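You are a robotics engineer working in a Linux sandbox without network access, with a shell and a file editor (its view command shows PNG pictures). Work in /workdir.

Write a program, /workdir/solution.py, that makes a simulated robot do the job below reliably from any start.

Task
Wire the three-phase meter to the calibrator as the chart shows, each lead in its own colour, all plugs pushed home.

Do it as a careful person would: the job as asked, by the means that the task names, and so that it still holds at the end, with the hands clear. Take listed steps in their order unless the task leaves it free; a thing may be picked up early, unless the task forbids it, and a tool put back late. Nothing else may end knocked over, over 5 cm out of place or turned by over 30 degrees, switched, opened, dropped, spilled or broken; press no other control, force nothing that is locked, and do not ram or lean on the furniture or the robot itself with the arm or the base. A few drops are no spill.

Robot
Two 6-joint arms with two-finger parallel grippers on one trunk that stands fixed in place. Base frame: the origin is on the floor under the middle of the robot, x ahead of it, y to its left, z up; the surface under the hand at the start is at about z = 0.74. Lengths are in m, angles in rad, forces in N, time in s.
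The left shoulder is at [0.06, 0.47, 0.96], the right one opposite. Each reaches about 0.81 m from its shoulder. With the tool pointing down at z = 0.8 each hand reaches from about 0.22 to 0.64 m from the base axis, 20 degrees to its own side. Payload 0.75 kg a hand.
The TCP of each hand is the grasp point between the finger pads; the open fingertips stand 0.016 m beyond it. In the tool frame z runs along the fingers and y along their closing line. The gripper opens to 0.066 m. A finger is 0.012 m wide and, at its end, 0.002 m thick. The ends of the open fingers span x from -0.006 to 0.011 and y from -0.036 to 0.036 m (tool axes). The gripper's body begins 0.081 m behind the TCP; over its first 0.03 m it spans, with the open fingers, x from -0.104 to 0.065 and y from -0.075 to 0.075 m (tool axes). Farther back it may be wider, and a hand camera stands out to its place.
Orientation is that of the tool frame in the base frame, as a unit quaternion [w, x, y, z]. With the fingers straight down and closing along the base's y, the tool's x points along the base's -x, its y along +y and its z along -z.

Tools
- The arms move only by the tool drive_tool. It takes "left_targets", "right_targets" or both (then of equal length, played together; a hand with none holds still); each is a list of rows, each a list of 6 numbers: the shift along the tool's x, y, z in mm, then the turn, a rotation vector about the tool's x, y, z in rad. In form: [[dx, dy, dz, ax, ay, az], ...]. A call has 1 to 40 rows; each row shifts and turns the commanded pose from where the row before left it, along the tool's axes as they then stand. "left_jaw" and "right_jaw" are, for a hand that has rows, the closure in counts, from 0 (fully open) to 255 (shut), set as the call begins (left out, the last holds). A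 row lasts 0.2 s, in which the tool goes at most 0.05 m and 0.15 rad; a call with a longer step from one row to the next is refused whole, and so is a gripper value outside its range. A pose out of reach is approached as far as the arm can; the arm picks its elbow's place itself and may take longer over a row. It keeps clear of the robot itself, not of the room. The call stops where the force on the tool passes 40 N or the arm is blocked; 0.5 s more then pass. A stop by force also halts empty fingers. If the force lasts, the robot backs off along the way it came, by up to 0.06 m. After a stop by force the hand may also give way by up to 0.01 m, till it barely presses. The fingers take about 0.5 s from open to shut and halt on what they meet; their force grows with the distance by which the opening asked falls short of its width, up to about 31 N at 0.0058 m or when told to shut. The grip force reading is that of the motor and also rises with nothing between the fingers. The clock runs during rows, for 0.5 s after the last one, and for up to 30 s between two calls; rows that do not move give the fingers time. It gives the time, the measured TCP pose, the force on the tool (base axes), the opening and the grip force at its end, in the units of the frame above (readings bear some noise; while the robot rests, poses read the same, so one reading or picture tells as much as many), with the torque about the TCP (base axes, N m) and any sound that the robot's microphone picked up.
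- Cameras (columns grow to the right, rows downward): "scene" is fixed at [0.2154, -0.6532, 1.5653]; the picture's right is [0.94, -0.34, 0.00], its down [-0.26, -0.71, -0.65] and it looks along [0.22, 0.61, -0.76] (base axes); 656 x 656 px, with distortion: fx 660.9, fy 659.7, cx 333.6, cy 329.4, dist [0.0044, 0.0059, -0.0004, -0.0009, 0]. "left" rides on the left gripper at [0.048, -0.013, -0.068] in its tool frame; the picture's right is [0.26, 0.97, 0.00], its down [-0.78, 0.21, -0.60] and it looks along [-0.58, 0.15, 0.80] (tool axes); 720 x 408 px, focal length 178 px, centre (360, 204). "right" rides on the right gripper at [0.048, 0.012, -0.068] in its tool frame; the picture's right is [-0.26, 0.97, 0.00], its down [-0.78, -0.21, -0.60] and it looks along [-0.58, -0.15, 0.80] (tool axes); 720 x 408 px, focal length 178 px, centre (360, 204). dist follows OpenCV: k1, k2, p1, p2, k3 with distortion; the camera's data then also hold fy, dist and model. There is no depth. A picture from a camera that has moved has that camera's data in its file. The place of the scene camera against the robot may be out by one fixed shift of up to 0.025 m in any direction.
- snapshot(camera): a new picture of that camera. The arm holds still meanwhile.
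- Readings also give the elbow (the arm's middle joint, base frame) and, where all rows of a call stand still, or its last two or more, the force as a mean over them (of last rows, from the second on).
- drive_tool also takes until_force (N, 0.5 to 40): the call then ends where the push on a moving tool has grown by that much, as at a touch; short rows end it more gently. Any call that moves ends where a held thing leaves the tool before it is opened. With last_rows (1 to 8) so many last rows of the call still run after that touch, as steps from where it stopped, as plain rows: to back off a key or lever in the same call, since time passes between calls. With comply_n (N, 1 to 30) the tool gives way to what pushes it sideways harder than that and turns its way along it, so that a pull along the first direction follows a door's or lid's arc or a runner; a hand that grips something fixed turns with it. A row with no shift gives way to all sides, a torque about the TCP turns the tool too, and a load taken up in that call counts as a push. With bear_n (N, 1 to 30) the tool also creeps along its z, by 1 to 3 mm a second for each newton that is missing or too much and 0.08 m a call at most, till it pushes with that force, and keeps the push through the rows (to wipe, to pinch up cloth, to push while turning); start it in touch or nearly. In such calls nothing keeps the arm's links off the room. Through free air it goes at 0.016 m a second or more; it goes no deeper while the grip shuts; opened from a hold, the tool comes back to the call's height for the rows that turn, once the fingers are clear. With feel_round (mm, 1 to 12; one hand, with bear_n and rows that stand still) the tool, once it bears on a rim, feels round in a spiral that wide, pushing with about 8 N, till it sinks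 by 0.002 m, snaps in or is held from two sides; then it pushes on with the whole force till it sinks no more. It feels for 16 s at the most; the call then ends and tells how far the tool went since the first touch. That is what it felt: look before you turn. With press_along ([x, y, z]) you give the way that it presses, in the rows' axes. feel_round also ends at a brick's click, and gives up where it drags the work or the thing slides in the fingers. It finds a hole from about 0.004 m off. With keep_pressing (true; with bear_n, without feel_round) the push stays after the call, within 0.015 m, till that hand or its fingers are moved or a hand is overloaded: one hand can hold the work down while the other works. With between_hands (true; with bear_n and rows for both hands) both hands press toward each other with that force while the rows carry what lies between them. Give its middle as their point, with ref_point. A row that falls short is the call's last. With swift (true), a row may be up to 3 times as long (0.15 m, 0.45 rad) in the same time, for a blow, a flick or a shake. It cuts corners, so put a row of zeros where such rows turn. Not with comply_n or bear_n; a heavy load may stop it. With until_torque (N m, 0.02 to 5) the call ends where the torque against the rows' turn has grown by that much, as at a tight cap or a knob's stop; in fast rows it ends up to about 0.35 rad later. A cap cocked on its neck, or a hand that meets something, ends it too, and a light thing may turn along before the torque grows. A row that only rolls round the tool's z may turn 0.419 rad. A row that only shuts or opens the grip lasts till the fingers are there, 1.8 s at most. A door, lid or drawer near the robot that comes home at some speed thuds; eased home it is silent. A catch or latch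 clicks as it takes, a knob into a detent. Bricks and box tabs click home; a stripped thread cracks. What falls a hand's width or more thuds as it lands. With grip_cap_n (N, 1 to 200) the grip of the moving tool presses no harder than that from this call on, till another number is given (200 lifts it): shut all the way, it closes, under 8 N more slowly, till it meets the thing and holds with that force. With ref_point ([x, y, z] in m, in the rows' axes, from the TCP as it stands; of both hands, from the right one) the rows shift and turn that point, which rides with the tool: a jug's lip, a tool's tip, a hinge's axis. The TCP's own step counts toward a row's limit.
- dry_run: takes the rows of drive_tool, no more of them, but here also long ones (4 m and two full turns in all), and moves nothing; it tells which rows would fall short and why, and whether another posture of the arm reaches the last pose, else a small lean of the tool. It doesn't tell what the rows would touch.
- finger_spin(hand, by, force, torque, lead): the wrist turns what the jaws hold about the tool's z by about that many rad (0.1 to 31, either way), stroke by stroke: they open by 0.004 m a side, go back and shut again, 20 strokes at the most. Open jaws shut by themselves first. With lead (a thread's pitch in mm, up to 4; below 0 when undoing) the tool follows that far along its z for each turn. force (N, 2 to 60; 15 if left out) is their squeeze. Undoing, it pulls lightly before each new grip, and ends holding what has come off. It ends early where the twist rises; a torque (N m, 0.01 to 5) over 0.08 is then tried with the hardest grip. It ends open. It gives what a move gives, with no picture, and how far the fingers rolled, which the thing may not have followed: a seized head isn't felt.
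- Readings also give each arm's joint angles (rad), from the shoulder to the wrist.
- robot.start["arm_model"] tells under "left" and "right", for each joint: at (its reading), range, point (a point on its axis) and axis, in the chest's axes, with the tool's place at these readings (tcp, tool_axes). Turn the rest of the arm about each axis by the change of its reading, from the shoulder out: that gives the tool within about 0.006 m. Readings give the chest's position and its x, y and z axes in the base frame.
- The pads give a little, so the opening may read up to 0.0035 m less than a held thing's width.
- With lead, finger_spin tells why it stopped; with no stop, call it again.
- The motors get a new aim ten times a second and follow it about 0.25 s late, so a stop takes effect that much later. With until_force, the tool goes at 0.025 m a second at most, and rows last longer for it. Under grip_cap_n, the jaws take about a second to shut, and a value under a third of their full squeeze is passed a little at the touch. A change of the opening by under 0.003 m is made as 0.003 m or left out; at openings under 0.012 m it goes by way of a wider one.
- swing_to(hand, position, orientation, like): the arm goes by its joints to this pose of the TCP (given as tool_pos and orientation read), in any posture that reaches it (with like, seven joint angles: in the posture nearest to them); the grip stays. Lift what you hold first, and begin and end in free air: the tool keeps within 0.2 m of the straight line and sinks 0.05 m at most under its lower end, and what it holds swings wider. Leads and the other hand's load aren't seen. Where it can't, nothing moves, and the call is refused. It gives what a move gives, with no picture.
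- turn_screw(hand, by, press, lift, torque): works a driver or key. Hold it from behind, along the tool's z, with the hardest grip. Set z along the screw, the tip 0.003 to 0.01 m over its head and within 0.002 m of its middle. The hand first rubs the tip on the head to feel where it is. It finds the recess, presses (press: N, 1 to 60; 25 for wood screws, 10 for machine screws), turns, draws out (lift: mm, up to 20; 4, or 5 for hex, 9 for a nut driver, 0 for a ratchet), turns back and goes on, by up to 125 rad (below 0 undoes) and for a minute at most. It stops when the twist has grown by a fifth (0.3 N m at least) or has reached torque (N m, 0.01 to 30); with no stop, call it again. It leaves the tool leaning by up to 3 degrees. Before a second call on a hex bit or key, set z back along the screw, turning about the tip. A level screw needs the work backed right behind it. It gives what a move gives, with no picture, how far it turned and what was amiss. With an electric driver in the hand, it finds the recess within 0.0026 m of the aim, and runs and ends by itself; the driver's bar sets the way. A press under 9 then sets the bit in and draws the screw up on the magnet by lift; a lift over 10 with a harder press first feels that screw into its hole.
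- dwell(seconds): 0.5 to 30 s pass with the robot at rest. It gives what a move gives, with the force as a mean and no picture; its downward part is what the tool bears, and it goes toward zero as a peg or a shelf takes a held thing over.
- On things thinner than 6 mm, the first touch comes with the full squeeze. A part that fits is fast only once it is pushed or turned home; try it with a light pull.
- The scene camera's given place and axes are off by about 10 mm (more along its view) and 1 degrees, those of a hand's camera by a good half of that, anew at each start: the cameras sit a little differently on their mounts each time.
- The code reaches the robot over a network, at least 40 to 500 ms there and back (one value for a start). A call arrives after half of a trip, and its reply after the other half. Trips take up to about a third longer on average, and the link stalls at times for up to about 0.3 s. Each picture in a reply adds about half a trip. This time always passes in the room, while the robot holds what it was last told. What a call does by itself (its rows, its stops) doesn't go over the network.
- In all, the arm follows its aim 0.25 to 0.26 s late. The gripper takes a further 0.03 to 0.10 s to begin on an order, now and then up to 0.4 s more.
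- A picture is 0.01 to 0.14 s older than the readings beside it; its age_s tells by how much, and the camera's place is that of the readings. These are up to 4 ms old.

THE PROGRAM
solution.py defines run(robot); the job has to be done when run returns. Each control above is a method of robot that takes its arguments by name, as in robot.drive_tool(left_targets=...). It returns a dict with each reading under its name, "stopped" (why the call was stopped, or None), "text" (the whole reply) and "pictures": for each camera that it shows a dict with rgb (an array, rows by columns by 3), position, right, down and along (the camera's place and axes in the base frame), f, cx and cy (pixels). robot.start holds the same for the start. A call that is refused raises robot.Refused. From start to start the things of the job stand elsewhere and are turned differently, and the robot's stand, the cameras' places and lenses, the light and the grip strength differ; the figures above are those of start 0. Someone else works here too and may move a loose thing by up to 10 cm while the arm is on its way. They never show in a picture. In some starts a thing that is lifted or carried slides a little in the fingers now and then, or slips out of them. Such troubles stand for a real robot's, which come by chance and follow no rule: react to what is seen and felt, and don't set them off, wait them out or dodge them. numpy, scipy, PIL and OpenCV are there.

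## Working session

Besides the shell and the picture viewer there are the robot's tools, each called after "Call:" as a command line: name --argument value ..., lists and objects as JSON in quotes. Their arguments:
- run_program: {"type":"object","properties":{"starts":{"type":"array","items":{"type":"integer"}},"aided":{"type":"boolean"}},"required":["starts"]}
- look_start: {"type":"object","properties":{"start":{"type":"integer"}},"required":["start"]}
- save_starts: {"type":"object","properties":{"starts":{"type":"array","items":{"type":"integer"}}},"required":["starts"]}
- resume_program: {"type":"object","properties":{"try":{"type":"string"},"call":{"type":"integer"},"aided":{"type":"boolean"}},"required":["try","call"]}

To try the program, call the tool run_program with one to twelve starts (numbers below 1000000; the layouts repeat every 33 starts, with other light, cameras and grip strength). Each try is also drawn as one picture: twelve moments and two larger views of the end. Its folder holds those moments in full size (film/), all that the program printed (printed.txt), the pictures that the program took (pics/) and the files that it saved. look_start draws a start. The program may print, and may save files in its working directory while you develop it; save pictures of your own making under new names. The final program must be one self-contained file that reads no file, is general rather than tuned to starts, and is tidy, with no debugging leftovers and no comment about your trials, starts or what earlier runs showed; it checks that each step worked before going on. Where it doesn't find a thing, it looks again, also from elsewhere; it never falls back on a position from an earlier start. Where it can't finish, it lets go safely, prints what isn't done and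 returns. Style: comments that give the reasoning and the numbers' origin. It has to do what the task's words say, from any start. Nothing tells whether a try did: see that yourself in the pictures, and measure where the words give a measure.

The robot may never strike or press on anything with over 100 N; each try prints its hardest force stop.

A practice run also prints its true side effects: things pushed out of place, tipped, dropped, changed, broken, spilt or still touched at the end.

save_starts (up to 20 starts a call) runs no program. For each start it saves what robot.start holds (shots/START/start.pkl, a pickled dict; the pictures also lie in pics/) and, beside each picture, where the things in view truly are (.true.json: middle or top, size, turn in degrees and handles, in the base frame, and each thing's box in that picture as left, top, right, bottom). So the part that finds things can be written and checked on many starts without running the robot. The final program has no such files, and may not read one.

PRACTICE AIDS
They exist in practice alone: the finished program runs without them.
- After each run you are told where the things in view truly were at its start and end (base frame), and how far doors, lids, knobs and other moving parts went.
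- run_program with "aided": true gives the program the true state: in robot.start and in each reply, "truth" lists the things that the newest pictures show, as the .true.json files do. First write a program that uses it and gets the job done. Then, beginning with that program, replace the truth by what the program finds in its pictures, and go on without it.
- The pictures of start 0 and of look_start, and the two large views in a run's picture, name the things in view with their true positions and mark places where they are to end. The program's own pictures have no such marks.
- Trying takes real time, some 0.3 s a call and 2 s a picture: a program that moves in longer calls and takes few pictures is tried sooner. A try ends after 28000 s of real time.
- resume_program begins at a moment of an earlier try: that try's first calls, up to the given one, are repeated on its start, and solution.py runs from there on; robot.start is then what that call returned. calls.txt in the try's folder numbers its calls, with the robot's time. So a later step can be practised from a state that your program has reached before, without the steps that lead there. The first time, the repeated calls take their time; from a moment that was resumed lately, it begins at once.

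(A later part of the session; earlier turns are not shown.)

```bash
cd /workdir && cat > tmp/crop.py <<'E'
import json, pickle, numpy as np, cv2
tiles=[]
for i in range(33):
    s=pickle.load(open(f'shots/{i}/start.pkl','rb'))
    T={}
    for c in ['scene','left','right']:
        for t in json.load(open(f'/workdir/shots/{i}/pics/000_{c}.true.json'))['things']:
            T[t['name']]=t
    y0=T['blue lead']['centre'][1]-0.367
    p=s['pictures']['scene']
    # virtual frontal plane x=0.66
    ys=np.linspace(y0+0.25,y0-0.25,260); zs=np.linspace(1.08,0.72,190)
    Y,Z=np.meshgrid(ys,zs); X=0.62+(Z-0.75)*0.45
    P=np.stack([X,Y,Z],-1)-p['position']
    u=p['cx']+p['f']*(P@p['right'])/(P@p['along']); v=p['cy']+p['f']*(P@p['down'])/(P@p['along'])
    im=cv2.remap(p['rgb'],u.astype('f4'),v.astype('f4'),cv2.INTER_CUBIC)
    cv2.putText(im,str(i),(2,15),0,0.5,(255,0,0),1)
    tiles.append(im)
while len(tiles)%6: tiles.append(tiles[0]*0)
M=np.vstack([np.hstack(tiles[k:k+6]) for k in range(0,len(tiles),6)])
cv2.imwrite('tmp/charts.png',M[...,::-1])
E
python3 tmp/crop.py
```

```text
(no output)
```

View /workdir/tmp/charts.png

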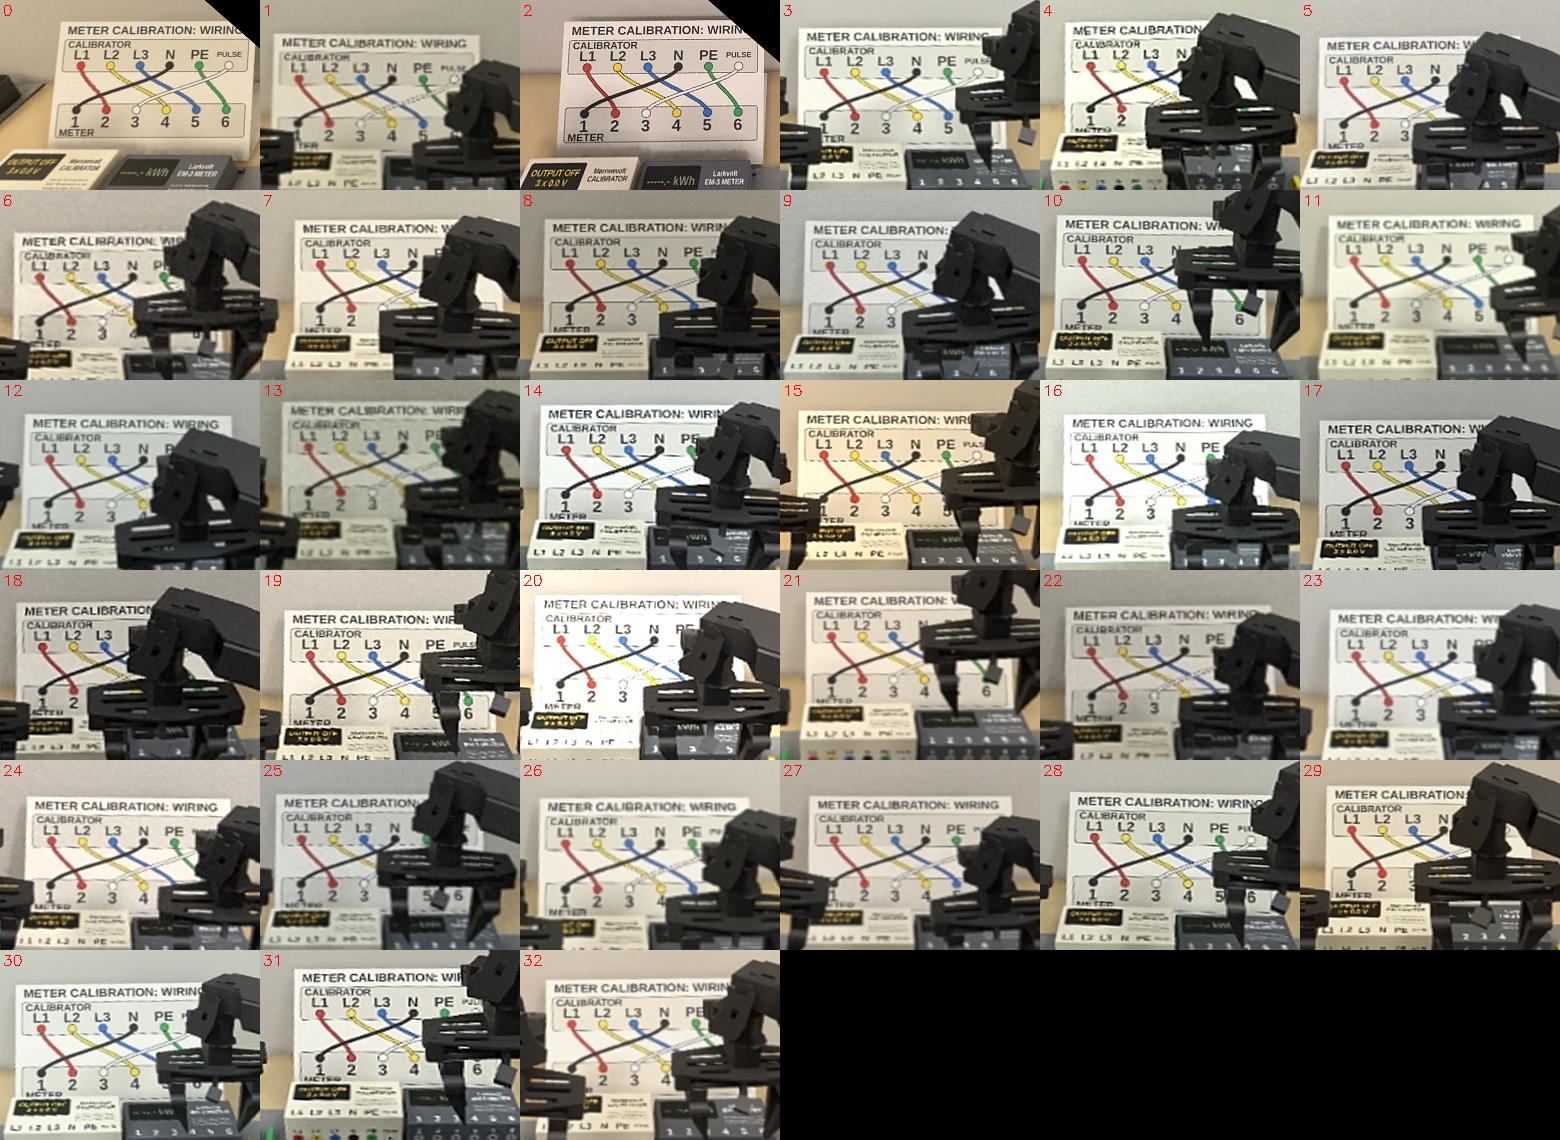

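```bash
cd /workdir && cat > lib0.py <<'E'
import numpy as np, time, pickle, cv2
from scipy.spatial.transform import Rotation as Rot
np.set_printoptions(precision=4,suppress=True,linewidth=200)
DOWN=np.diag([-1.,1.,-1.])
def pose(r,h):
    q=r[h+'_orientation']
    return np.array(r[h+'_tool_pos']),Rot.from_quat([q[1],q[2],q[3],q[0]]).as_matrix()
def ori(tilt=0,yaw=0,roll=0):
    return (Rot.from_euler('z',yaw,degrees=True)*Rot.from_euler('x',roll,degrees=True)*Rot.from_euler('y',-tilt,degrees=True)).as_matrix()@DOWN
def rows(p0,R0,p1,R1,step=0.03,turn=0.1,n=None):
    rv=Rot.from_matrix(R0.T@R1).as_rotvec()
    if n is None: n=max(1,int(np.ceil(max(np.linalg.norm(p1-p0)/step,np.linalg.norm(rv)/turn))))
    out=[];R=R0
    for k in range(n):
        out.append([float(v) for v in np.r_[R.T@(p1-p0)/n*1000,rv/n]])
        R=R@Rot.from_rotvec(rv/n).as_matrix()
    return out
class Bot:
    def __init__(s,robot):
        s.r=robot; s.last=robot.start; s.cmd={h:pose(robot.start,h) for h in('left','right')}; s.log=[]
    def go(s,h,p,R=None,step=0.03,turn=0.1,hold=0,**kw):
        p0,R0=s.cmd[h]; p=np.array(p,float); R=R0 if R is None else R
        rw=rows(p0,R0,p,R,step,turn)+[[0.]*6]*hold
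        t=time.time()
        r=s.r.drive_tool(**{h+'_targets':rw},**kw)
        s.cmd[h]=(p,R); s.last=r
        pm,Rm=pose(r,h)
        print('go',h,p,'err mm',(pm-p)*1000,'deg',np.degrees(Rot.from_matrix(Rm@R.T).as_rotvec()),'F',r[h+'_wrist_force'],'w',r[h+'_grip_width'],r['stopped'],'t',r['time_s'],list(r.get('pictures',{})),round(time.time()-t,2))
        return r
    def snap(s,c,name=None):
        t=time.time()
        r=s.r.snapshot(camera=c)
        s.log.append((name,c,r))
        print('snap',c,name,list(r['pictures']),round(time.time()-t,2))
        return r
    def save(s):
        pickle.dump([(n,c,{k:({cc:dict(pp) for cc,pp in v.items()} if k=='pictures' else v) for k,v in r.items()}) for n,c,r in s.log],open('log.pkl','wb'))
E
cat lib0.py > solution.py; cat >> solution.py <<'E'
def run(robot):
    b=Bot(robot)
    print([m for m in dir(robot) if not m.startswith('_')])
    r=b.go('left',[0.35,0.3,1.0],ori(10))
    print(r['text']); print(r.keys())
    r=b.go('right',[0.42,-0.15,0.92],ori(15)); b.snap('right','a')
    r=b.go('right',[0.45,-0.15,0.83],ori(15)); b.snap('right','b')
    r=b.go('right',[0.48,-0.15,0.80],ori(15)); b.snap('right','c')
    r=b.go('right',[0.46,-0.02,0.81],ori(25)); b.snap('right','d')
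    r=b.go('right',[0.46,-0.02,0.81],ori(25),right_jaw=200,hold=3); b.snap('right','e'); b.snap('scene','e')
    r=b.go('right',[0.46,-0.34,0.85],ori(15),right_jaw=150); b.snap('right','f')
    r=b.go('right',[0.55,-0.339,0.80],ori(15)); b.snap('right','g'); r=b.snap('scene','g')
    print(r['text'])
    r=b.go('right',[0.40,-0.34,0.95],ori(15),right_jaw=0)
    r=b.go('left',[0.45,0.08,0.83],ori(20)); b.snap('left','h')
    r=b.go('left',[0.48,0.08,0.80],ori(20)); b.snap('left','i')
    r=b.go('left',[0.48,0.25,0.86],ori(10)); b.snap('left','j')
    print(r.get('truth'))
    b.save()
E
```

```text
(no output)
```

Call:
run_program --starts '[0]' --aided true

```text
start 0: the program ran to its end; ended at 23 s after 24 calls; force stops 0; side effects: none; picture: runs/003_start0/film.png
truly, at the start (base frame, m): red lead middle [0.433, 0.241, 0.751]; red plug middle [0.559, 0.255, 0.754], turned -90.0 degrees; red plug middle [0.559, 0.227, 0.754], turned -90.0 degrees; yellow lead middle [0.434, -0.325, 0.751]; yellow plug middle [0.56, -0.311, 0.754], turned -90.0 degrees; yellow plug middle [0.56, -0.339, 0.754], turned -90.0 degrees; blue lead middle [0.433, 0.297, 0.751]; blue plug middle [0.559, 0.311, 0.754], turned -90.0 degrees; blue plug middle [0.559, 0.283, 0.754], turned -90.0 degrees; black lead middle [0.434, -0.437, 0.751]; black plug middle [0.56, -0.423, 0.754], turned -90.0 degrees; black plug middle [0.56, -0.451, 0.754], turned -90.0 degrees; green lead middle [0.433, 0.185, 0.751]; green plug middle [0.559, 0.199, 0.754], turned -90.0 degrees; green plug middle [0.559, 0.171, 0.754], turned -90.0 degrees; white lead middle [0.434, -0.381, 0.751]
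truly, at the end (base frame, m): red lead middle [0.433, 0.241, 0.751]; red plug middle [0.559, 0.255, 0.754], turned -90.0 degrees; red plug middle [0.559, 0.227, 0.754], turned -90.0 degrees; yellow lead middle [0.434, -0.325, 0.751]; yellow plug middle [0.56, -0.311, 0.754], turned -90.0 degrees; yellow plug middle [0.56, -0.339, 0.754], turned -90.0 degrees; blue lead middle [0.433, 0.297, 0.751]; blue plug middle [0.559, 0.311, 0.754], turned -90.0 degrees; blue plug middle [0.559, 0.283, 0.754], turned -90.0 degrees; black lead middle [0.434, -0.437, 0.751]; black plug middle [0.56, -0.423, 0.754], turned -90.0 degrees; black plug middle [0.56, -0.451, 0.754], turned -90.0 degrees; green lead middle [0.433, 0.185, 0.751]; green plug middle [0.559, 0.199, 0.754], turned -90.0 degrees; green plug middle [0.559, 0.171, 0.754], turned -90.0 degrees; white lead middle [0.434, -0.381, 0.751]
t j ['left'] 0.88
[{'name': 'red lead', 'centre': [0.433, 0.241, 0.751], 'corners': [[0.34, 0.247, 0.75], [0.34, 0.235, 0.75], [0.53, 0.227, 0.754], [0.53, 0.255, 0.754]], 'top_z': 0.754}, {'name': 'red plug', 'centre': [0.559, 0.255, 0.754], 'size': [0.013, 0.013, 0.059], 'yaw': -90.0, 'tilt': 90, 'foot_top_z': [0.748, 0.761]}, {'name': 'red plug', 'centre': [0.559, 0.227, 0.754], 'size': [0.013, 0.013, 0.059], 'yaw': -90.0, 'tilt': 90, 'foot_top_z': [0.748, 0.761]}, {'name': 'yellow lead', 'centre': [0.434, -0.325, 0.751], 'corners': [[0.34, -0.319, 0.75], [0.34, -0.331, 0.75], [0.53, -0.339, 0.754], [0.53, -0.311, 0.754]], 'top_z': 0.754}, {'name': 'yellow plug', 'centre': [0.56, -0.311, 0.754], 'size': [0.013, 0.013, 0.059], 'yaw': -90.0, 'tilt': 90, 'foot_top_z': [0.748, 0.761]}, {'name': 'yellow plug', 'centre': [0.56, -0.339, 0.754], 'size': [0.013, 0.013, 0.059], 'yaw': -90.0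, 'tilt': 90, 'foot_top_z': [0.748, 0.761]}, {'name': 'blue lead', 'centre': [0.433, 0.297, 0.751], 'corners': [[0.34, 0.303, 0.75], [0.34, 0.291, 0.75], [0.53, 0.283, 0.754], [0.53, 0.311, 0.754]], 'top_z': 0.754}, {'name': 'blue plug', 'centre': [0.559, 0.311, 0.754], 'size': [0.013, 0.013, 0.059], 'yaw': -90.0, 'tilt': 90, 'foot_top_z': [0.748, 0.761]}, {'name': 'blue plug', 'centre': [0.559, 0.283, 0.754], 'size': [0.013, 0.013, 0.059], 'yaw': -90.0, 'tilt': 90, 'foot_top_z': [0.748, 0.761]}, {'name': 'black lead', 'centre': [0.434, -0.437, 0.751], 'corners': [[0.34, -0.431, 0.75], [0.34, -0.443, 0.75], [0.53, -0.451, 0.754], [0.53, -0.423, 0.754]], 'top_z': 0.754}, {'name': 'black plug', 'centre': [0.56, -0.423, 0.754], 'size': [0.013, 0.013, 0.059], 'yaw': -90.0, 'tilt': 90, 'foot_top_z': [0.748, 0.761]}, {'name': 'black plug', 'centre': [0.56, -0.451, 0.754], 'size': [0.013, 0.013, 0.059], 'yaw': -90.0, 'tilt': 90, 'foot_top_z': [0.748, 0.761]}, {'name': 'green lead', 'centre': [0.433, 0.185, 0.751], 'corners': [[0.34, 0.191, 0.75], [0.34, 0.179, 0.75], [0.53, 0.171, 0.754], [0.53, 0.199, 0.754]], 'top_z': 0.754}, {'name': 'green plug', 'centre': [0.559, 0.199, 0.754], 'size': [0.013, 0.013, 0.059], 'yaw': -90.0, 'tilt': 90, 'foot_top_z': [0.748, 0.761]}, {'name': 'green plug', 'centre': [0.559, 0.171, 0.754], 'size': [0.013, 0.013, 0.059], 'yaw': -90.0, 'tilt': 90, 'foot_top_z': [0.748, 0.761]}, {'name': 'white lead', 'centre': [0.434, -0.381, 0.751], 'corners': [[0.34, -0.375, 0.75], [0.34, -0.387, 0.75], [0.53, -0.395, 0.754], [0.53, -0.367, 0.754]], 'top_z': 0.754}]
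```

```bash
cd /workdir; ls -R runs/003_start0 | head -80; cut -c1-400 runs/003_start0/printed.txt; cat runs/003_start0/calls.txt | cut -c1-200
```

```text
runs/003_start0:
calls.txt
film
film.png
log.pkl
pics
printed.txt
solution.py

runs/003_start0/film:
00_0s.png
01_0s.png
02_5s.png
03_5s.png
04_10s.png
05_10s.png
06_15s.png
07_15s.png
08_21s.png
09_21s.png
10_23s.png
11_23s.png

runs/003_start0/pics:
000_left.json
000_left.png
000_right.json
000_right.png
000_scene.json
000_scene.png
003_right.json
003_right.png
006_right.json
006_right.png
008_right.json
008_right.png
010_right.json
010_right.png
012_right.json
012_right.png
013_scene.json
013_scene.png
015_right.json
015_right.png
017_right.json
017_right.png
018_scene.json
018_scene.png
021_left.json
021_left.png
024_left.json
024_left.png
026_left.json
026_left.png
['Refused', 'start']
go left [0.35 0.3  1.  ] err mm [-1.  -1.8 -0.3] deg [-0.2484  0.3585  0.2084] F [2.4, -1.9, 1.1] w 0.0661 None t 2.0 [] 1.2
time_s: 2.0
left_tool_pos: [0.349, 0.2982, 0.9997]
left_orientation: [0.084, -0.002, 0.996, -0.002]
left_wrist_force: [2.4, -1.9, 1.1]
left_wrist_torque: [0.02, 0.01, 0.01]
left_grip_width: 0.0661
left_gripper_force: 0.2
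left_joint angles: [0.59, -0.145, 0.0, 1.948, -0.094, 1.199, 0.62]
left_elbow: [0.0729, 0.4611, 1.2651]
right_tool_pos: [0.3301, -0.1248, 1.029]
right_orientation: [-0.006, -0.004, 1.0, -0.007]
right_wrist_force: [1.5, 1.9, 1.0]
right_wrist_torque: [-0.04, 0.06, 0.02]
right_grip_width: 0.0661
right_gripper_force: 0.1
right_joint angles: [0.906, 0.286, 0.0, 1.292, 0.002, 1.581, 0.899]
right_elbow: [0.1479, -0.3581, 1.2311]
left joints allow a turn about the tool's z of: [3.665, -2.443]
chest position: [0.0, -0.0, 0.96]
chest axes: [[1.0, 0.0, 0.0], [0.0, 1.0, 0.0], [0.0, 0.0, 1.0]]
dict_keys(['stopped', 'text', 'time_s', 'left_tool_pos', 'left_orientation', 'left_wrist_force', 'left_wrist_torque', 'left_grip_width', 'left_gripper_force', 'left_joint angles', 'left_elbow', 'right_tool_pos', 'right_orientation', 'right_wrist_force', 'right_wrist_torque', 'right_grip_width', 'right_gripper_force', 'right_joint angles', 'right_elbow', "left joints allow a turn about the tool's z
go right [ 0.42 -0.15  0.92] err mm [0.7 1.8 4.2] deg [ 0.5532 -0.2877  0.1884] F [0.5, 1.0, 1.0] w 0.0661 None t 3.7 [] 1.13
snap right a ['right'] 1.17
go right [ 0.45 -0.15  0.83] err mm [-3.9  2.3  2.5] deg [0.1823 0.1816 0.3706] F [-1.9, -1.3, 1.0] w 0.0661 None t 5.2 [] 1.18
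snap right b ['right'] 1.53
go right [ 0.48 -0.15  0.8 ] err mm [-5.1  0.4  0.6] deg [ 0.1435  0.2952 -0.2122] F [-3.1, -1.9, -0.1] w 0.0661 None t 6.3 [] 0.65
snap right c ['right'] 0.91
go right [ 0.46 -0.02  0.81] err mm [-2.   0.2  1.6] deg [-0.0496  0.2903  0.2237] F [-3.0, -3.8, 0.9] w 0.0661 None t 8.3 [] 1.16
snap right d ['right'] 0.9
go right [ 0.46 -0.02  0.81] err mm [-1.1  0.3  1.6] deg [-0.1367  0.0419  0.0871] F [-3.0, -3.8, 0.2] w 0.0146 None t 10.0 [] 0.97
snap right e ['right'] 0.92
snap scene e ['scene'] 1.4
go right [ 0.46 -0.34  0.85] err mm [-1.   5.7 -4.7] deg [ 0.3857  0.4089 -0.2959] F [1.9, 2.0, -1.2] w 0.0275 None t 13.1 [] 2.67
snap right f ['right'] 0.95
go right [ 0.55  -0.339  0.8  ] err mm [-4.7  4.1 -0.8] deg [ 0.6966  0.5225 -0.0239] F [-2.8, -1.4, -0.2] w 0.0275 None t 14.7 [] 1.12
snap right g ['right'] 0.97
snap scene g ['scene'] 1.42
taken
go right [ 0.4  -0.34  0.95] err mm [ 0.6  2.5 -1.7] deg [ 0.8251  0.4089 -0.1225] F [2.7, 1.1, -0.1] w 0.0655 None t 17.1 [] 1.45
go left [0.45 0.08 0.83] err mm [-2.3  2.3  1.8] deg [0.0929 0.5481 0.1327] F [-2.5, 3.5, 0.5] w 0.0661 None t 19.7 [] 1.58
snap left h ['left'] 0.92
go left [0.48 0.08 0.8 ] err mm [-3.5  1.7  1.5] deg [0.1462 0.4157 0.4914] F [-2.7, 2.5, 0.3] w 0.0661 None t 20.8 [] 0.73
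snap left i ['left'] 1.38
go left [0.48 0.25 0.86] err mm [-2.4 -3.  -5.8] deg [-0.3623  0.5964  0.1983] F [3.3, -1.3, -1.3] w 0.0661 None t 23.2 [] 1.54
snap left j ['left'] 0.88
[{'name': 'red lead', 'centre': [0.433, 0.241, 0.751], 'corners': [[0.34, 0.247, 0.75], [0.34, 0.235, 0.75], [0.53, 0.227, 0.754], [0.53, 0.255, 0.754]], 'top_z': 0.754}, {'name': 'red plug', 'centre': [0.559, 0.255, 0.754], 'size': [0.013, 0.013, 0.059], 'yaw': -90.0, 'tilt': 90, 'foot_top_z': [0.748, 0.761]}, {'name': 'red plug', 'centre': [0.559, 0.227, 0.754], 'size': [0.013, 0.013, 0.059], 'y
1 2.0 s drive_tool
2 3.7 s drive_tool
3 3.8 s snapshot
4 5.2 s drive_tool
5 5.3 s snapshot
6 6.3 s drive_tool
7 6.4 s snapshot
8 8.3 s drive_tool
9 8.4 s snapshot
10 10.0 s drive_tool
11 10.2 s snapshot
12 10.3 s snapshot
13 13.1 s drive_tool
14 13.2 s snapshot
15 14.7 s drive_tool
16 14.8 s snapshot
17 14.9 s snapshot
18 17.1 s drive_tool
19 19.7 s drive_tool
20 19.8 s snapshot
21 20.8 s drive_tool
22 20.9 s snapshot
23 23.2 s drive_tool
24 23.2 s snapshot
```

View /workdir/runs/003_start0/film.png

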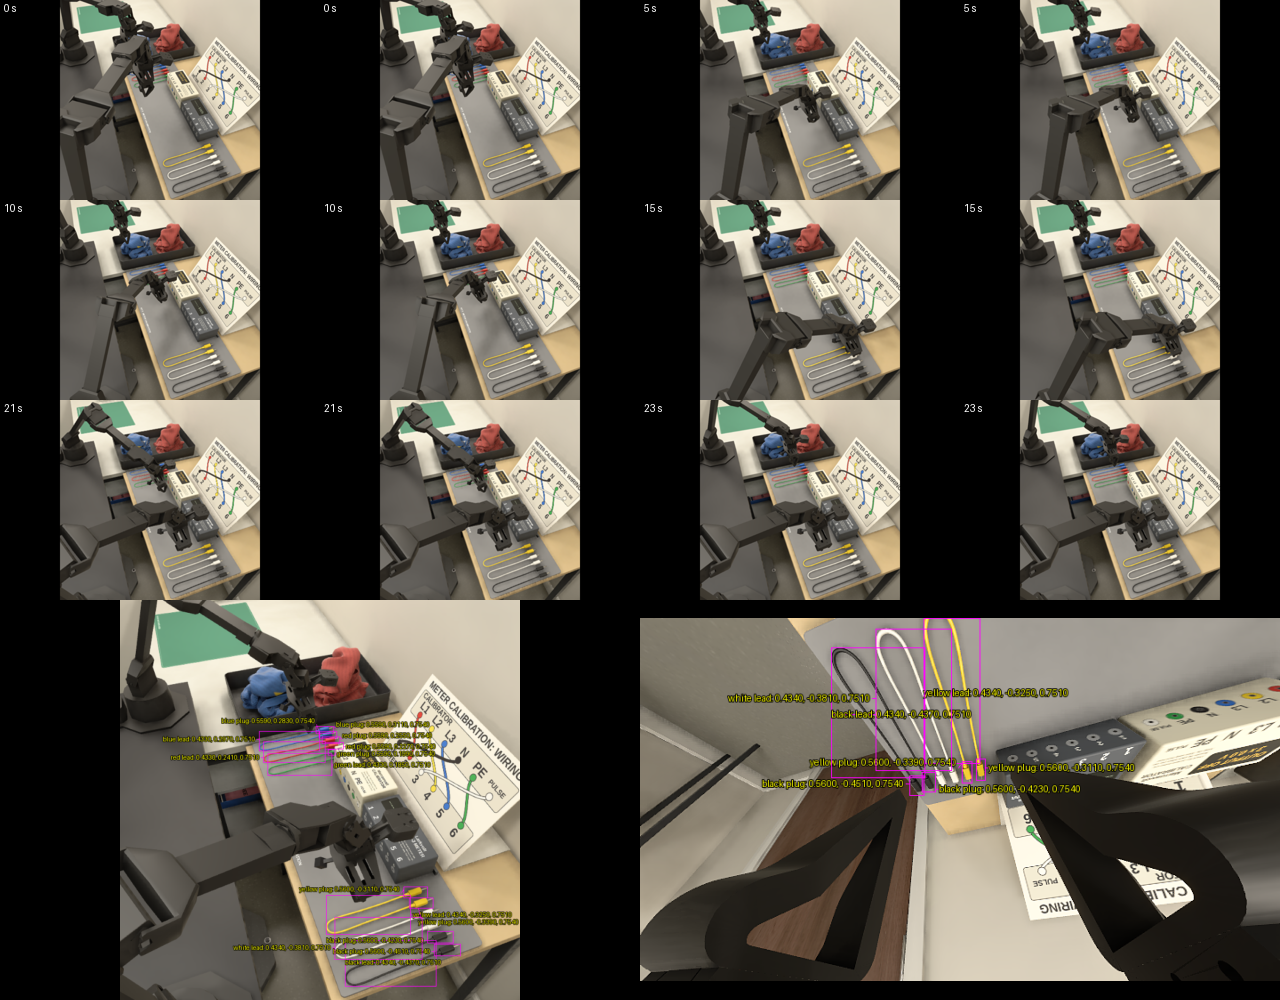

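```bash
cd /workdir && cat > mont.py <<'E'
import sys, cv2, numpy as np
# usage: mont.py out cols scale rot files...
out,cols,sc,rot=sys.argv[1],int(sys.argv[2]),float(sys.argv[3]),int(sys.argv[4])
ims=[]
for f in sys.argv[5:]:
    im=cv2.imread(f)
    if rot and im.shape[0]==408: im=im[::-1,::-1].copy()
    im=cv2.resize(im,None,fx=sc,fy=sc,interpolation=cv2.INTER_CUBIC if sc>1 else cv2.INTER_AREA)
    cv2.putText(im,f.split('/')[-1],(3,14),0,0.5,(0,255,255),1)
    ims.append(im)
H=max(i.shape[0] for i in ims);W=max(i.shape[1] for i in ims)
ims=[cv2.copyMakeBorder(i,0,H-i.shape[0],0,W-i.shape[1],0) for i in ims]
while len(ims)%cols: ims.append(ims[0]*0)
cv2.imwrite(out,np.vstack([np.hstack(ims[k:k+cols]) for k in range(0,len(ims),cols)]))
E
cd runs/003_start0/pics; python3 /workdir/mont.py /workdir/tmp/a.png 2 1 1 003_right.png 006_right.png 008_right.png 010_right.png 012_right.png 015_right.png 017_right.png 021_left.png 024_left.png 026_left.png
```

```text
(no output)
```

View /workdir/tmp/a.png

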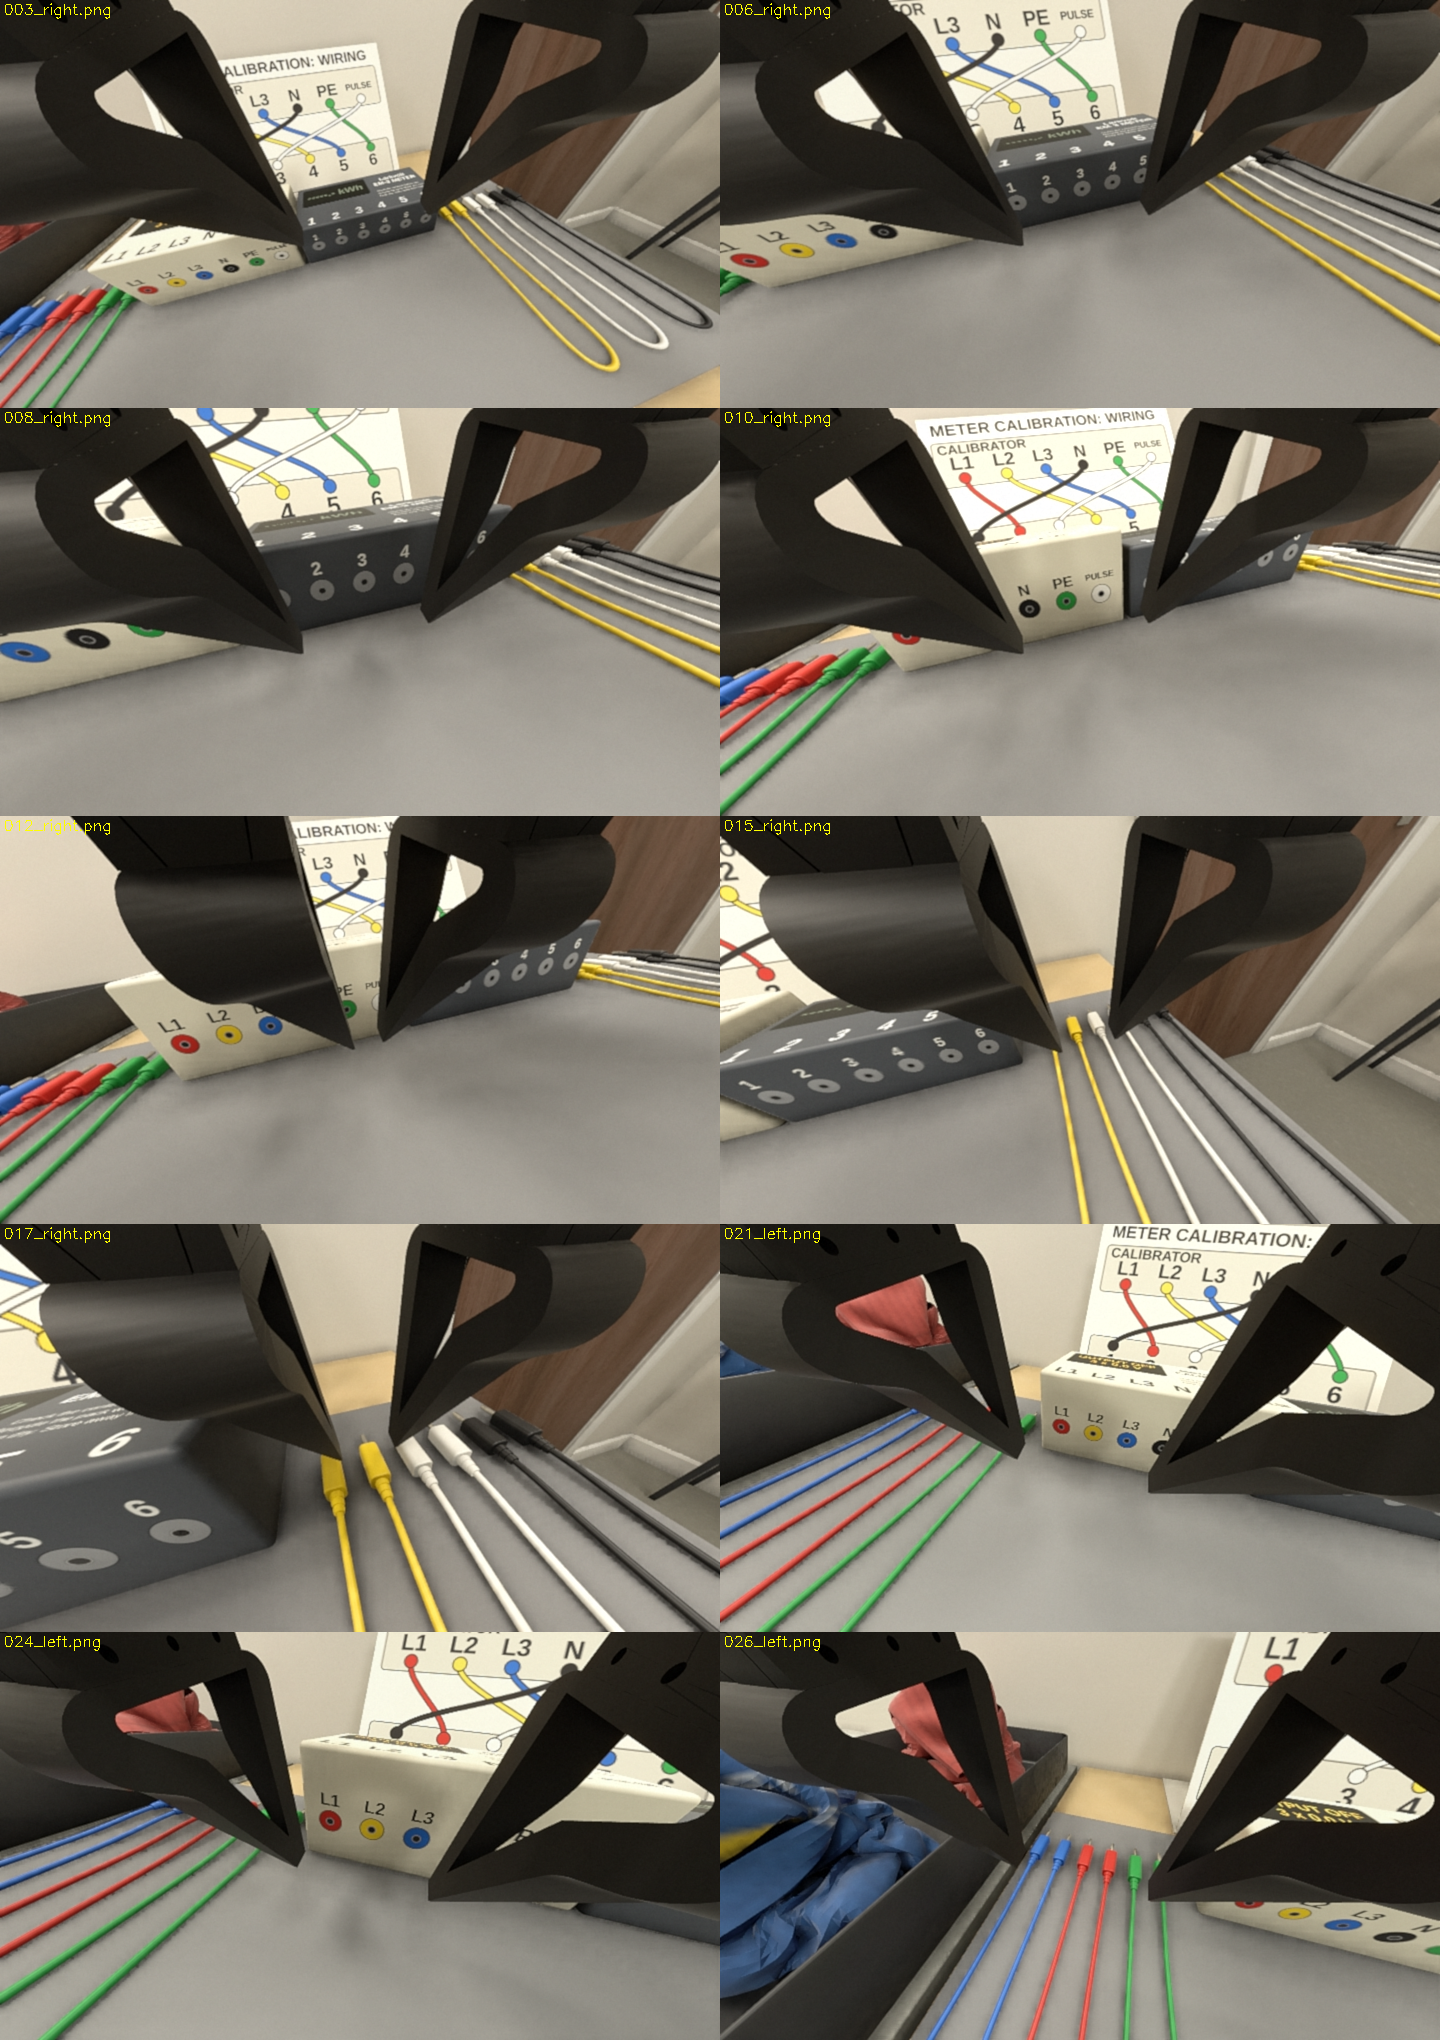

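```bash
cd /workdir && cat > zoom.py <<'E'
import sys, cv2, numpy as np
# usage: zoom.py out cols scale x0 y0 x1 y1 files... (coords in the upright (180 deg turned) hand picture)
out,cols,sc=sys.argv[1],int(sys.argv[2]),float(sys.argv[3])
x0,y0,x1,y1=map(int,sys.argv[4:8])
ims=[]
for f in sys.argv[8:]:
    im=cv2.imread(f)
    if im.shape[0]==408: im=im[::-1,::-1]
    im=cv2.resize(im[y0:y1,x0:x1],None,fx=sc,fy=sc,interpolation=cv2.INTER_CUBIC)
    cv2.putText(im,f.split('/')[-1],(3,14),0,0.5,(0,255,255),1)
    ims.append(im)
while len(ims)%cols: ims.append(ims[0]*0)
cv2.imwrite(out,np.vstack([np.hstack(ims[k:k+cols]) for k in range(0,len(ims),cols)]))
E
cd runs/003_start0/pics; python3 /workdir/zoom.py /workdir/tmp/a.png 2 3 280 150 520 310 017_right.png 010_right.png 008_right.png 024_left.png
```

```text
(no output)
```

View /workdir/tmp/a.png

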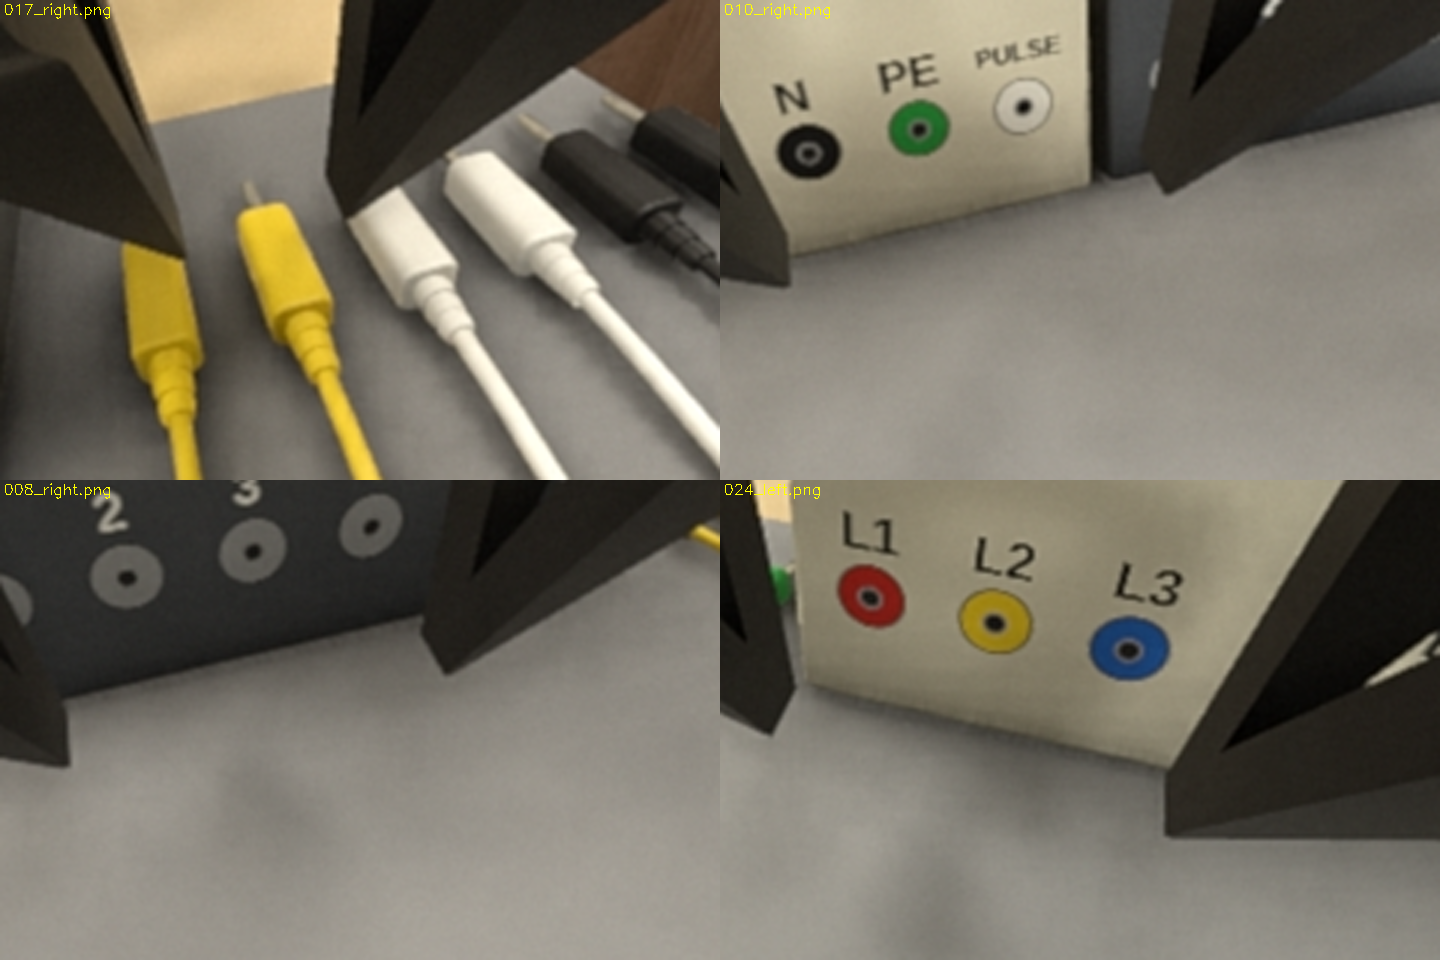

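```bash
cd /workdir && cat > tmp/tri.py <<'E'
import json, numpy as np, cv2
from scipy.optimize import least_squares
from scipy.spatial.transform import Rotation as Rot
np.set_printoptions(precision=4,suppress=True,linewidth=200)
obs={'003_right':{0:(148,290),1:(177,283),2:(204,275),3:(231,268),4:(257,262),5:(282,256),6:(319,245),7:(341,239),8:(363,234),9:(385,228),10:(405,223),11:(425,218)},
'006_right':{0:(29,261),1:(76,250),2:(121,241),3:(164,232),6:(297,203),7:(330,195),8:(361,188),9:(391,182),10:(420,176)},
'008_right':{2:(25,244),3:(87,231),7:(322,182),8:(364,173),9:(404,165)},
'010_right':{3:(309,200),4:(346,193),5:(381,185),10:(545,151),11:(571,144)},
'012_right':{0:(185,228),1:(229,219),2:(270,210),9:(520,156),10:(546,150),11:(571,145)},
'015_right':{6:(56,281),7:(104,269),8:(149,258),9:(191,249),10:(231,239),11:(268,230)},
'017_right':{10:(78,336),11:(180,307)},
'021_left':{0:(341,202),1:(373,209),2:(406,216)},'024_left':{0:(330,188),1:(372,197),2:(416,206)},'026_left':{1:(574,281),2:(622,293),3:(675,306)}}
D='runs/003_start0/pics/'
cams={k:json.load(open(D+k+'.json')) for k in obs}
def proj(c,P,dp=np.zeros(3),dr=np.zeros(3)):
    R=Rot.from_rotvec(dr).as_matrix()@np.array([c['right'],c['down'],c['along']]).T
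    q=(P-np.array(c['position'])-dp)@R
    return np.array([719.5-c['cx']-c['f']*q[0]/q[2], 407.5-c['cy']-c['f']*q[1]/q[2]])
for side in ['right','left']:
  for j in range(12):
    O=[(k,o[j]) for k,o in obs.items() if j in o and side in k]
    if len(O)<2: continue
    r=least_squares(lambda P:np.concatenate([proj(cams[k],P)-uv for k,uv in O]),[0.58,0,0.78])
    print(side,j,r.x,np.abs(r.fun).max().round(1),len(O))
for k,uv,P in [('017_right',(362.3,211),(0.589,-0.339,0.754)),('017_right',(453.3,188.3),(0.589,-0.423,0.754)),('017_right',(480.7,183.3),(0.589,-0.451,0.754))]:
    print(proj(cams[k],np.array(P)),uv)
E
python3 tmp/tri.py
```

```text
right 0 [0.526  0.1047 0.7832] 3.0 3
right 1 [0.5259 0.0731 0.7839] 2.6 3
right 2 [0.5271 0.0425 0.7839] 2.5 4
right 3 [0.5259 0.0097 0.7854] 3.1 4
right 4 [ 0.525  -0.0218  0.787 ] 2.4 2
right 5 [ 0.5246 -0.0535  0.788 ] 2.5 2
right 6 [ 0.5244 -0.1035  0.7847] 1.7 3
right 7 [ 0.5263 -0.134   0.7857] 3.0 4
right 8 [ 0.5265 -0.1657  0.7861] 2.9 4
right 9 [ 0.525  -0.198   0.7881] 3.7 5
right 10 [ 0.5253 -0.2308  0.789 ] 4.0 6
right 11 [ 0.5245 -0.2629  0.7908] 4.5 5
left 0 [0.5153 0.1117 0.784 ] 0.1 2
left 1 [0.5188 0.0808 0.7814] 0.2 3
left 2 [0.5185 0.0496 0.7815] 0.4 3
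[356.4744 215.0356] (362.3, 211)
[448.2966 193.6213] (453.3, 188.3)
[475.8398 187.1977] (480.7, 183.3)
```

```bash
cd /workdir
cat >> lib0.py <<'E'
def settle(b,h,p,R,n=4,tol=0.0006,**kw):
    p=np.array(p,float)
    for k in range(n):
        pm,Rm=pose(b.last,h)
        e=p-pm; er=Rot.from_matrix(R@Rm.T).as_rotvec()
        print('   settle err',e*1000,np.degrees(er))
        if np.linalg.norm(e)<tol: break
        pc,Rc=b.cmd[h]
        b.go(h,pc+e,Rot.from_rotvec(er).as_matrix()@Rc,**kw)
def truth(r,name):
    for t in r.get('truth',[]):
        if name in t['name']: print('   T',t)
E
cat lib0.py > solution.py; cat >> solution.py <<'E'
def run(robot):
    b=Bot(robot)
    b.go('left',[0.35,0.3,1.0],ori(50))
    for j in (0,100,180,205,255):
        b.go('left',[0.35,0.3,1.0],left_jaw=j,hold=2); b.snap('left',f'jl{j}')
    b.go('right',[0.40,-0.2,0.9],ori(-10))
    for j in (0,100,180,205,255):
        b.go('right',[0.40,-0.2,0.9],right_jaw=j,hold=2); b.snap('right',f'jr{j}')
    R=ori(20)
    b.go('right',[0.46,-0.34,0.85],R,right_jaw=150)
    b.go('right',[0.552,-0.339,0.80],R); settle(b,'right',[0.552,-0.339,0.80],R); b.snap('right','pre')
    b.go('right',b.cmd['right'][0]+[0,0,-0.022],R); settle(b,'right',[0.552,-0.339,0.778],R); b.snap('right','pre2')
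    b.go('right',b.cmd['right'][0]+[0,0,-0.010],R); settle(b,'right',[0.552,-0.339,0.768],R,n=2); b.snap('right','pre3')
    r=b.snap('scene','pre3')
    b.go('right',b.cmd['right'][0],R,right_jaw=255,hold=3); r=b.snap('right','grip'); truth(r,'yellow')
    b.go('right',b.cmd['right'][0]+[-0.01,0,0.04],R); r=b.snap('right','lift'); truth(r,'yellow')
    b.go('right',[0.45,-0.339,0.82],R); r=b.snap('right','back'); truth(r,'yellow')
    b.go('right',[0.46,-0.198,0.80],R); r=b.snap('right','front'); truth(r,'yellow')
    b.go('right',[0.478,-0.198,0.797],R); settle(b,'right',[0.478,-0.198,0.797],R); r=b.snap('right','front2'); truth(r,'yellow')
    b.snap('scene','end')
    pickle.dump(b.cmd,open('cmd.pkl','wb'))
    b.save()
E
```

```text
(no output)
```

Call:
run_program --starts '[0]' --aided true

```text
start 0: the program ran to its end; ended at 43 s after 55 calls; force stops 0; side effects: cal yellow lead b is still touched; picture: runs/004_start0/film.png
truly, at the start (base frame, m): red lead middle [0.433, 0.241, 0.751]; red plug middle [0.559, 0.255, 0.754], turned -90.0 degrees; red plug middle [0.559, 0.227, 0.754], turned -90.0 degrees; yellow lead middle [0.434, -0.325, 0.751]; yellow plug middle [0.56, -0.311, 0.754], turned -90.0 degrees; yellow plug middle [0.56, -0.339, 0.754], turned -90.0 degrees; blue lead middle [0.433, 0.297, 0.751]; blue plug middle [0.559, 0.311, 0.754], turned -90.0 degrees; blue plug middle [0.559, 0.283, 0.754], turned -90.0 degrees; black lead middle [0.434, -0.437, 0.751]; black plug middle [0.56, -0.423, 0.754], turned -90.0 degrees; black plug middle [0.56, -0.451, 0.754], turned -90.0 degrees; green lead middle [0.433, 0.185, 0.751]; green plug middle [0.559, 0.199, 0.754], turned -90.0 degrees; green plug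 middle [0.559, 0.171, 0.754], turned -90.0 degrees; white lead middle [0.434, -0.381, 0.751]
truly, at the end (base frame, m): red lead middle [0.433, 0.241, 0.751]; red plug middle [0.559, 0.255, 0.754], turned -90.0 degrees; red plug middle [0.559, 0.227, 0.754], turned -90.0 degrees; yellow lead middle [0.406, -0.271, 0.759]; yellow plug middle [0.542, -0.312, 0.754], turned -99.0 degrees; yellow plug middle [0.485, -0.194, 0.784], turned -90.0 degrees; blue lead middle [0.433, 0.297, 0.751]; blue plug middle [0.559, 0.311, 0.754], turned -90.0 degrees; blue plug middle [0.559, 0.283, 0.754], turned -90.0 degrees; black lead middle [0.434, -0.437, 0.751]; black plug middle [0.56, -0.423, 0.754], turned -90.0 degrees; black plug middle [0.56, -0.451, 0.754], turned -90.0 degrees; green lead middle [0.433, 0.185, 0.751]; green plug middle [0.559, 0.199, 0.754], turned -90.0 degrees; green plug middle [0.559, 0.171, 0.754], turned -90.0 degrees; white lead middle [0.434, -0.381, 0.751]
4] w 0.0119 None t 36.3 [] 3.49
snap right back ['right'] 1.06
   T {'name': 'yellow lead', 'centre': [0.394, -0.334, 0.765], 'corners': [[0.327, -0.312, 0.751], [0.332, -0.378, 0.765], [0.526, -0.313, 0.754], [0.526, -0.313, 0.754]], 'top_z': 0.806}
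   T {'name': 'yellow plug', 'centre': [0.456, -0.335, 0.805], 'size': [0.013, 0.013, 0.059], 'yaw': -90.0, 'tilt': 89, 'foot_top_z': [0.798, 0.812]}
go right [ 0.46  -0.198  0.8  ] err mm [-3.3  0.2  0.8] deg [0.4116 0.1898 0.3053] F [-2.0, -1.6, 1.0] w 0.0119 None t 38.1 [] 3.53
snap right front ['right'] 1.52
   T {'name': 'yellow lead', 'centre': [0.399, -0.274, 0.761], 'corners': [[0.389, -0.205, 0.782], [0.33, -0.312, 0.751], [0.514, -0.309, 0.754], [0.435, -0.194, 0.789]], 'top_z': 0.789}
   T {'name': 'yellow plug', 'centre': [0.543, -0.312, 0.754], 'size': [0.013, 0.013, 0.059], 'yaw': -97.0, 'tilt': 90, 'foot_top_z': [0.748, 0.761]}
   T {'name': 'yellow plug', 'centre': [0.464, -0.194, 0.789], 'size': [0.013, 0.013, 0.059], 'yaw': -90.0, 'tilt': 90, 'foot_top_z': [0.782, 0.796]}
go right [ 0.478 -0.198  0.797] err mm [-3.5  0.9  1.6] deg [ 0.4713  0.1898 -0.0333] F [-2.7, -1.8, -0.4] w 0.0119 None t 39.0 [] 1.55
   settle err [ 3.5 -0.9 -1.6] [-0.4713 -0.1898  0.0333]
go right [ 0.4815 -0.1989  0.7954] err mm [-3.7  2.5  1.1] deg [0.3384 0.38   0.0587] F [-2.6, -2.1, 0.0] w 0.0119 None t 39.8 [] 1.64
   settle err [ 0.2 -1.6  0.5] [ 0.1328 -0.1898 -0.093 ]
go right [ 0.4817 -0.2005  0.7959] err mm [-1.7  4.9  1.2] deg [0.6366 0.0984 0.348 ] F [-0.2, 0.0, -0.2] w 0.0119 None t 40.6 [] 1.53
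   settle err [-2.  -2.4 -0.1] [-0.2989  0.2816 -0.2855]
go right [ 0.4797 -0.2029  0.7958] err mm [-0.7  5.7  0.4] deg [0.4859 0.0628 0.5502] F [0.9, 0.5, -0.1] w 0.0119 None t 41.4 [] 1.4
   settle err [-1.  -0.8  0.8] [ 0.1526  0.0359 -0.2058]
go right [ 0.4787 -0.2037  0.7966] err mm [-0.9  5.6 -1.3] deg [0.2417 0.2509 0.6222] F [1.3, 0.2, -1.5] w 0.0119 None t 42.2 [] 1.73
snap right front2 ['right'] 1.0
   T {'name': 'yellow lead', 'centre': [0.406, -0.271, 0.759], 'corners': [[0.335, -0.286, 0.75], [0.333, -0.307, 0.751], [0.514, -0.308, 0.754], [0.456, -0.194, 0.784]], 'top_z': 0.784}
   T {'name': 'yellow plug', 'centre': [0.542, -0.312, 0.754], 'size': [0.013, 0.013, 0.059], 'yaw': -99.0, 'tilt': 90, 'foot_top_z': [0.748, 0.761]}
   T {'name': 'yellow plug', 'centre': [0.485, -0.194, 0.784], 'size': [0.013, 0.013, 0.059], 'yaw': -90.0, 'tilt': 90, 'foot_top_z': [0.777, 0.79]}
snap scene end ['scene'] 1.5
```

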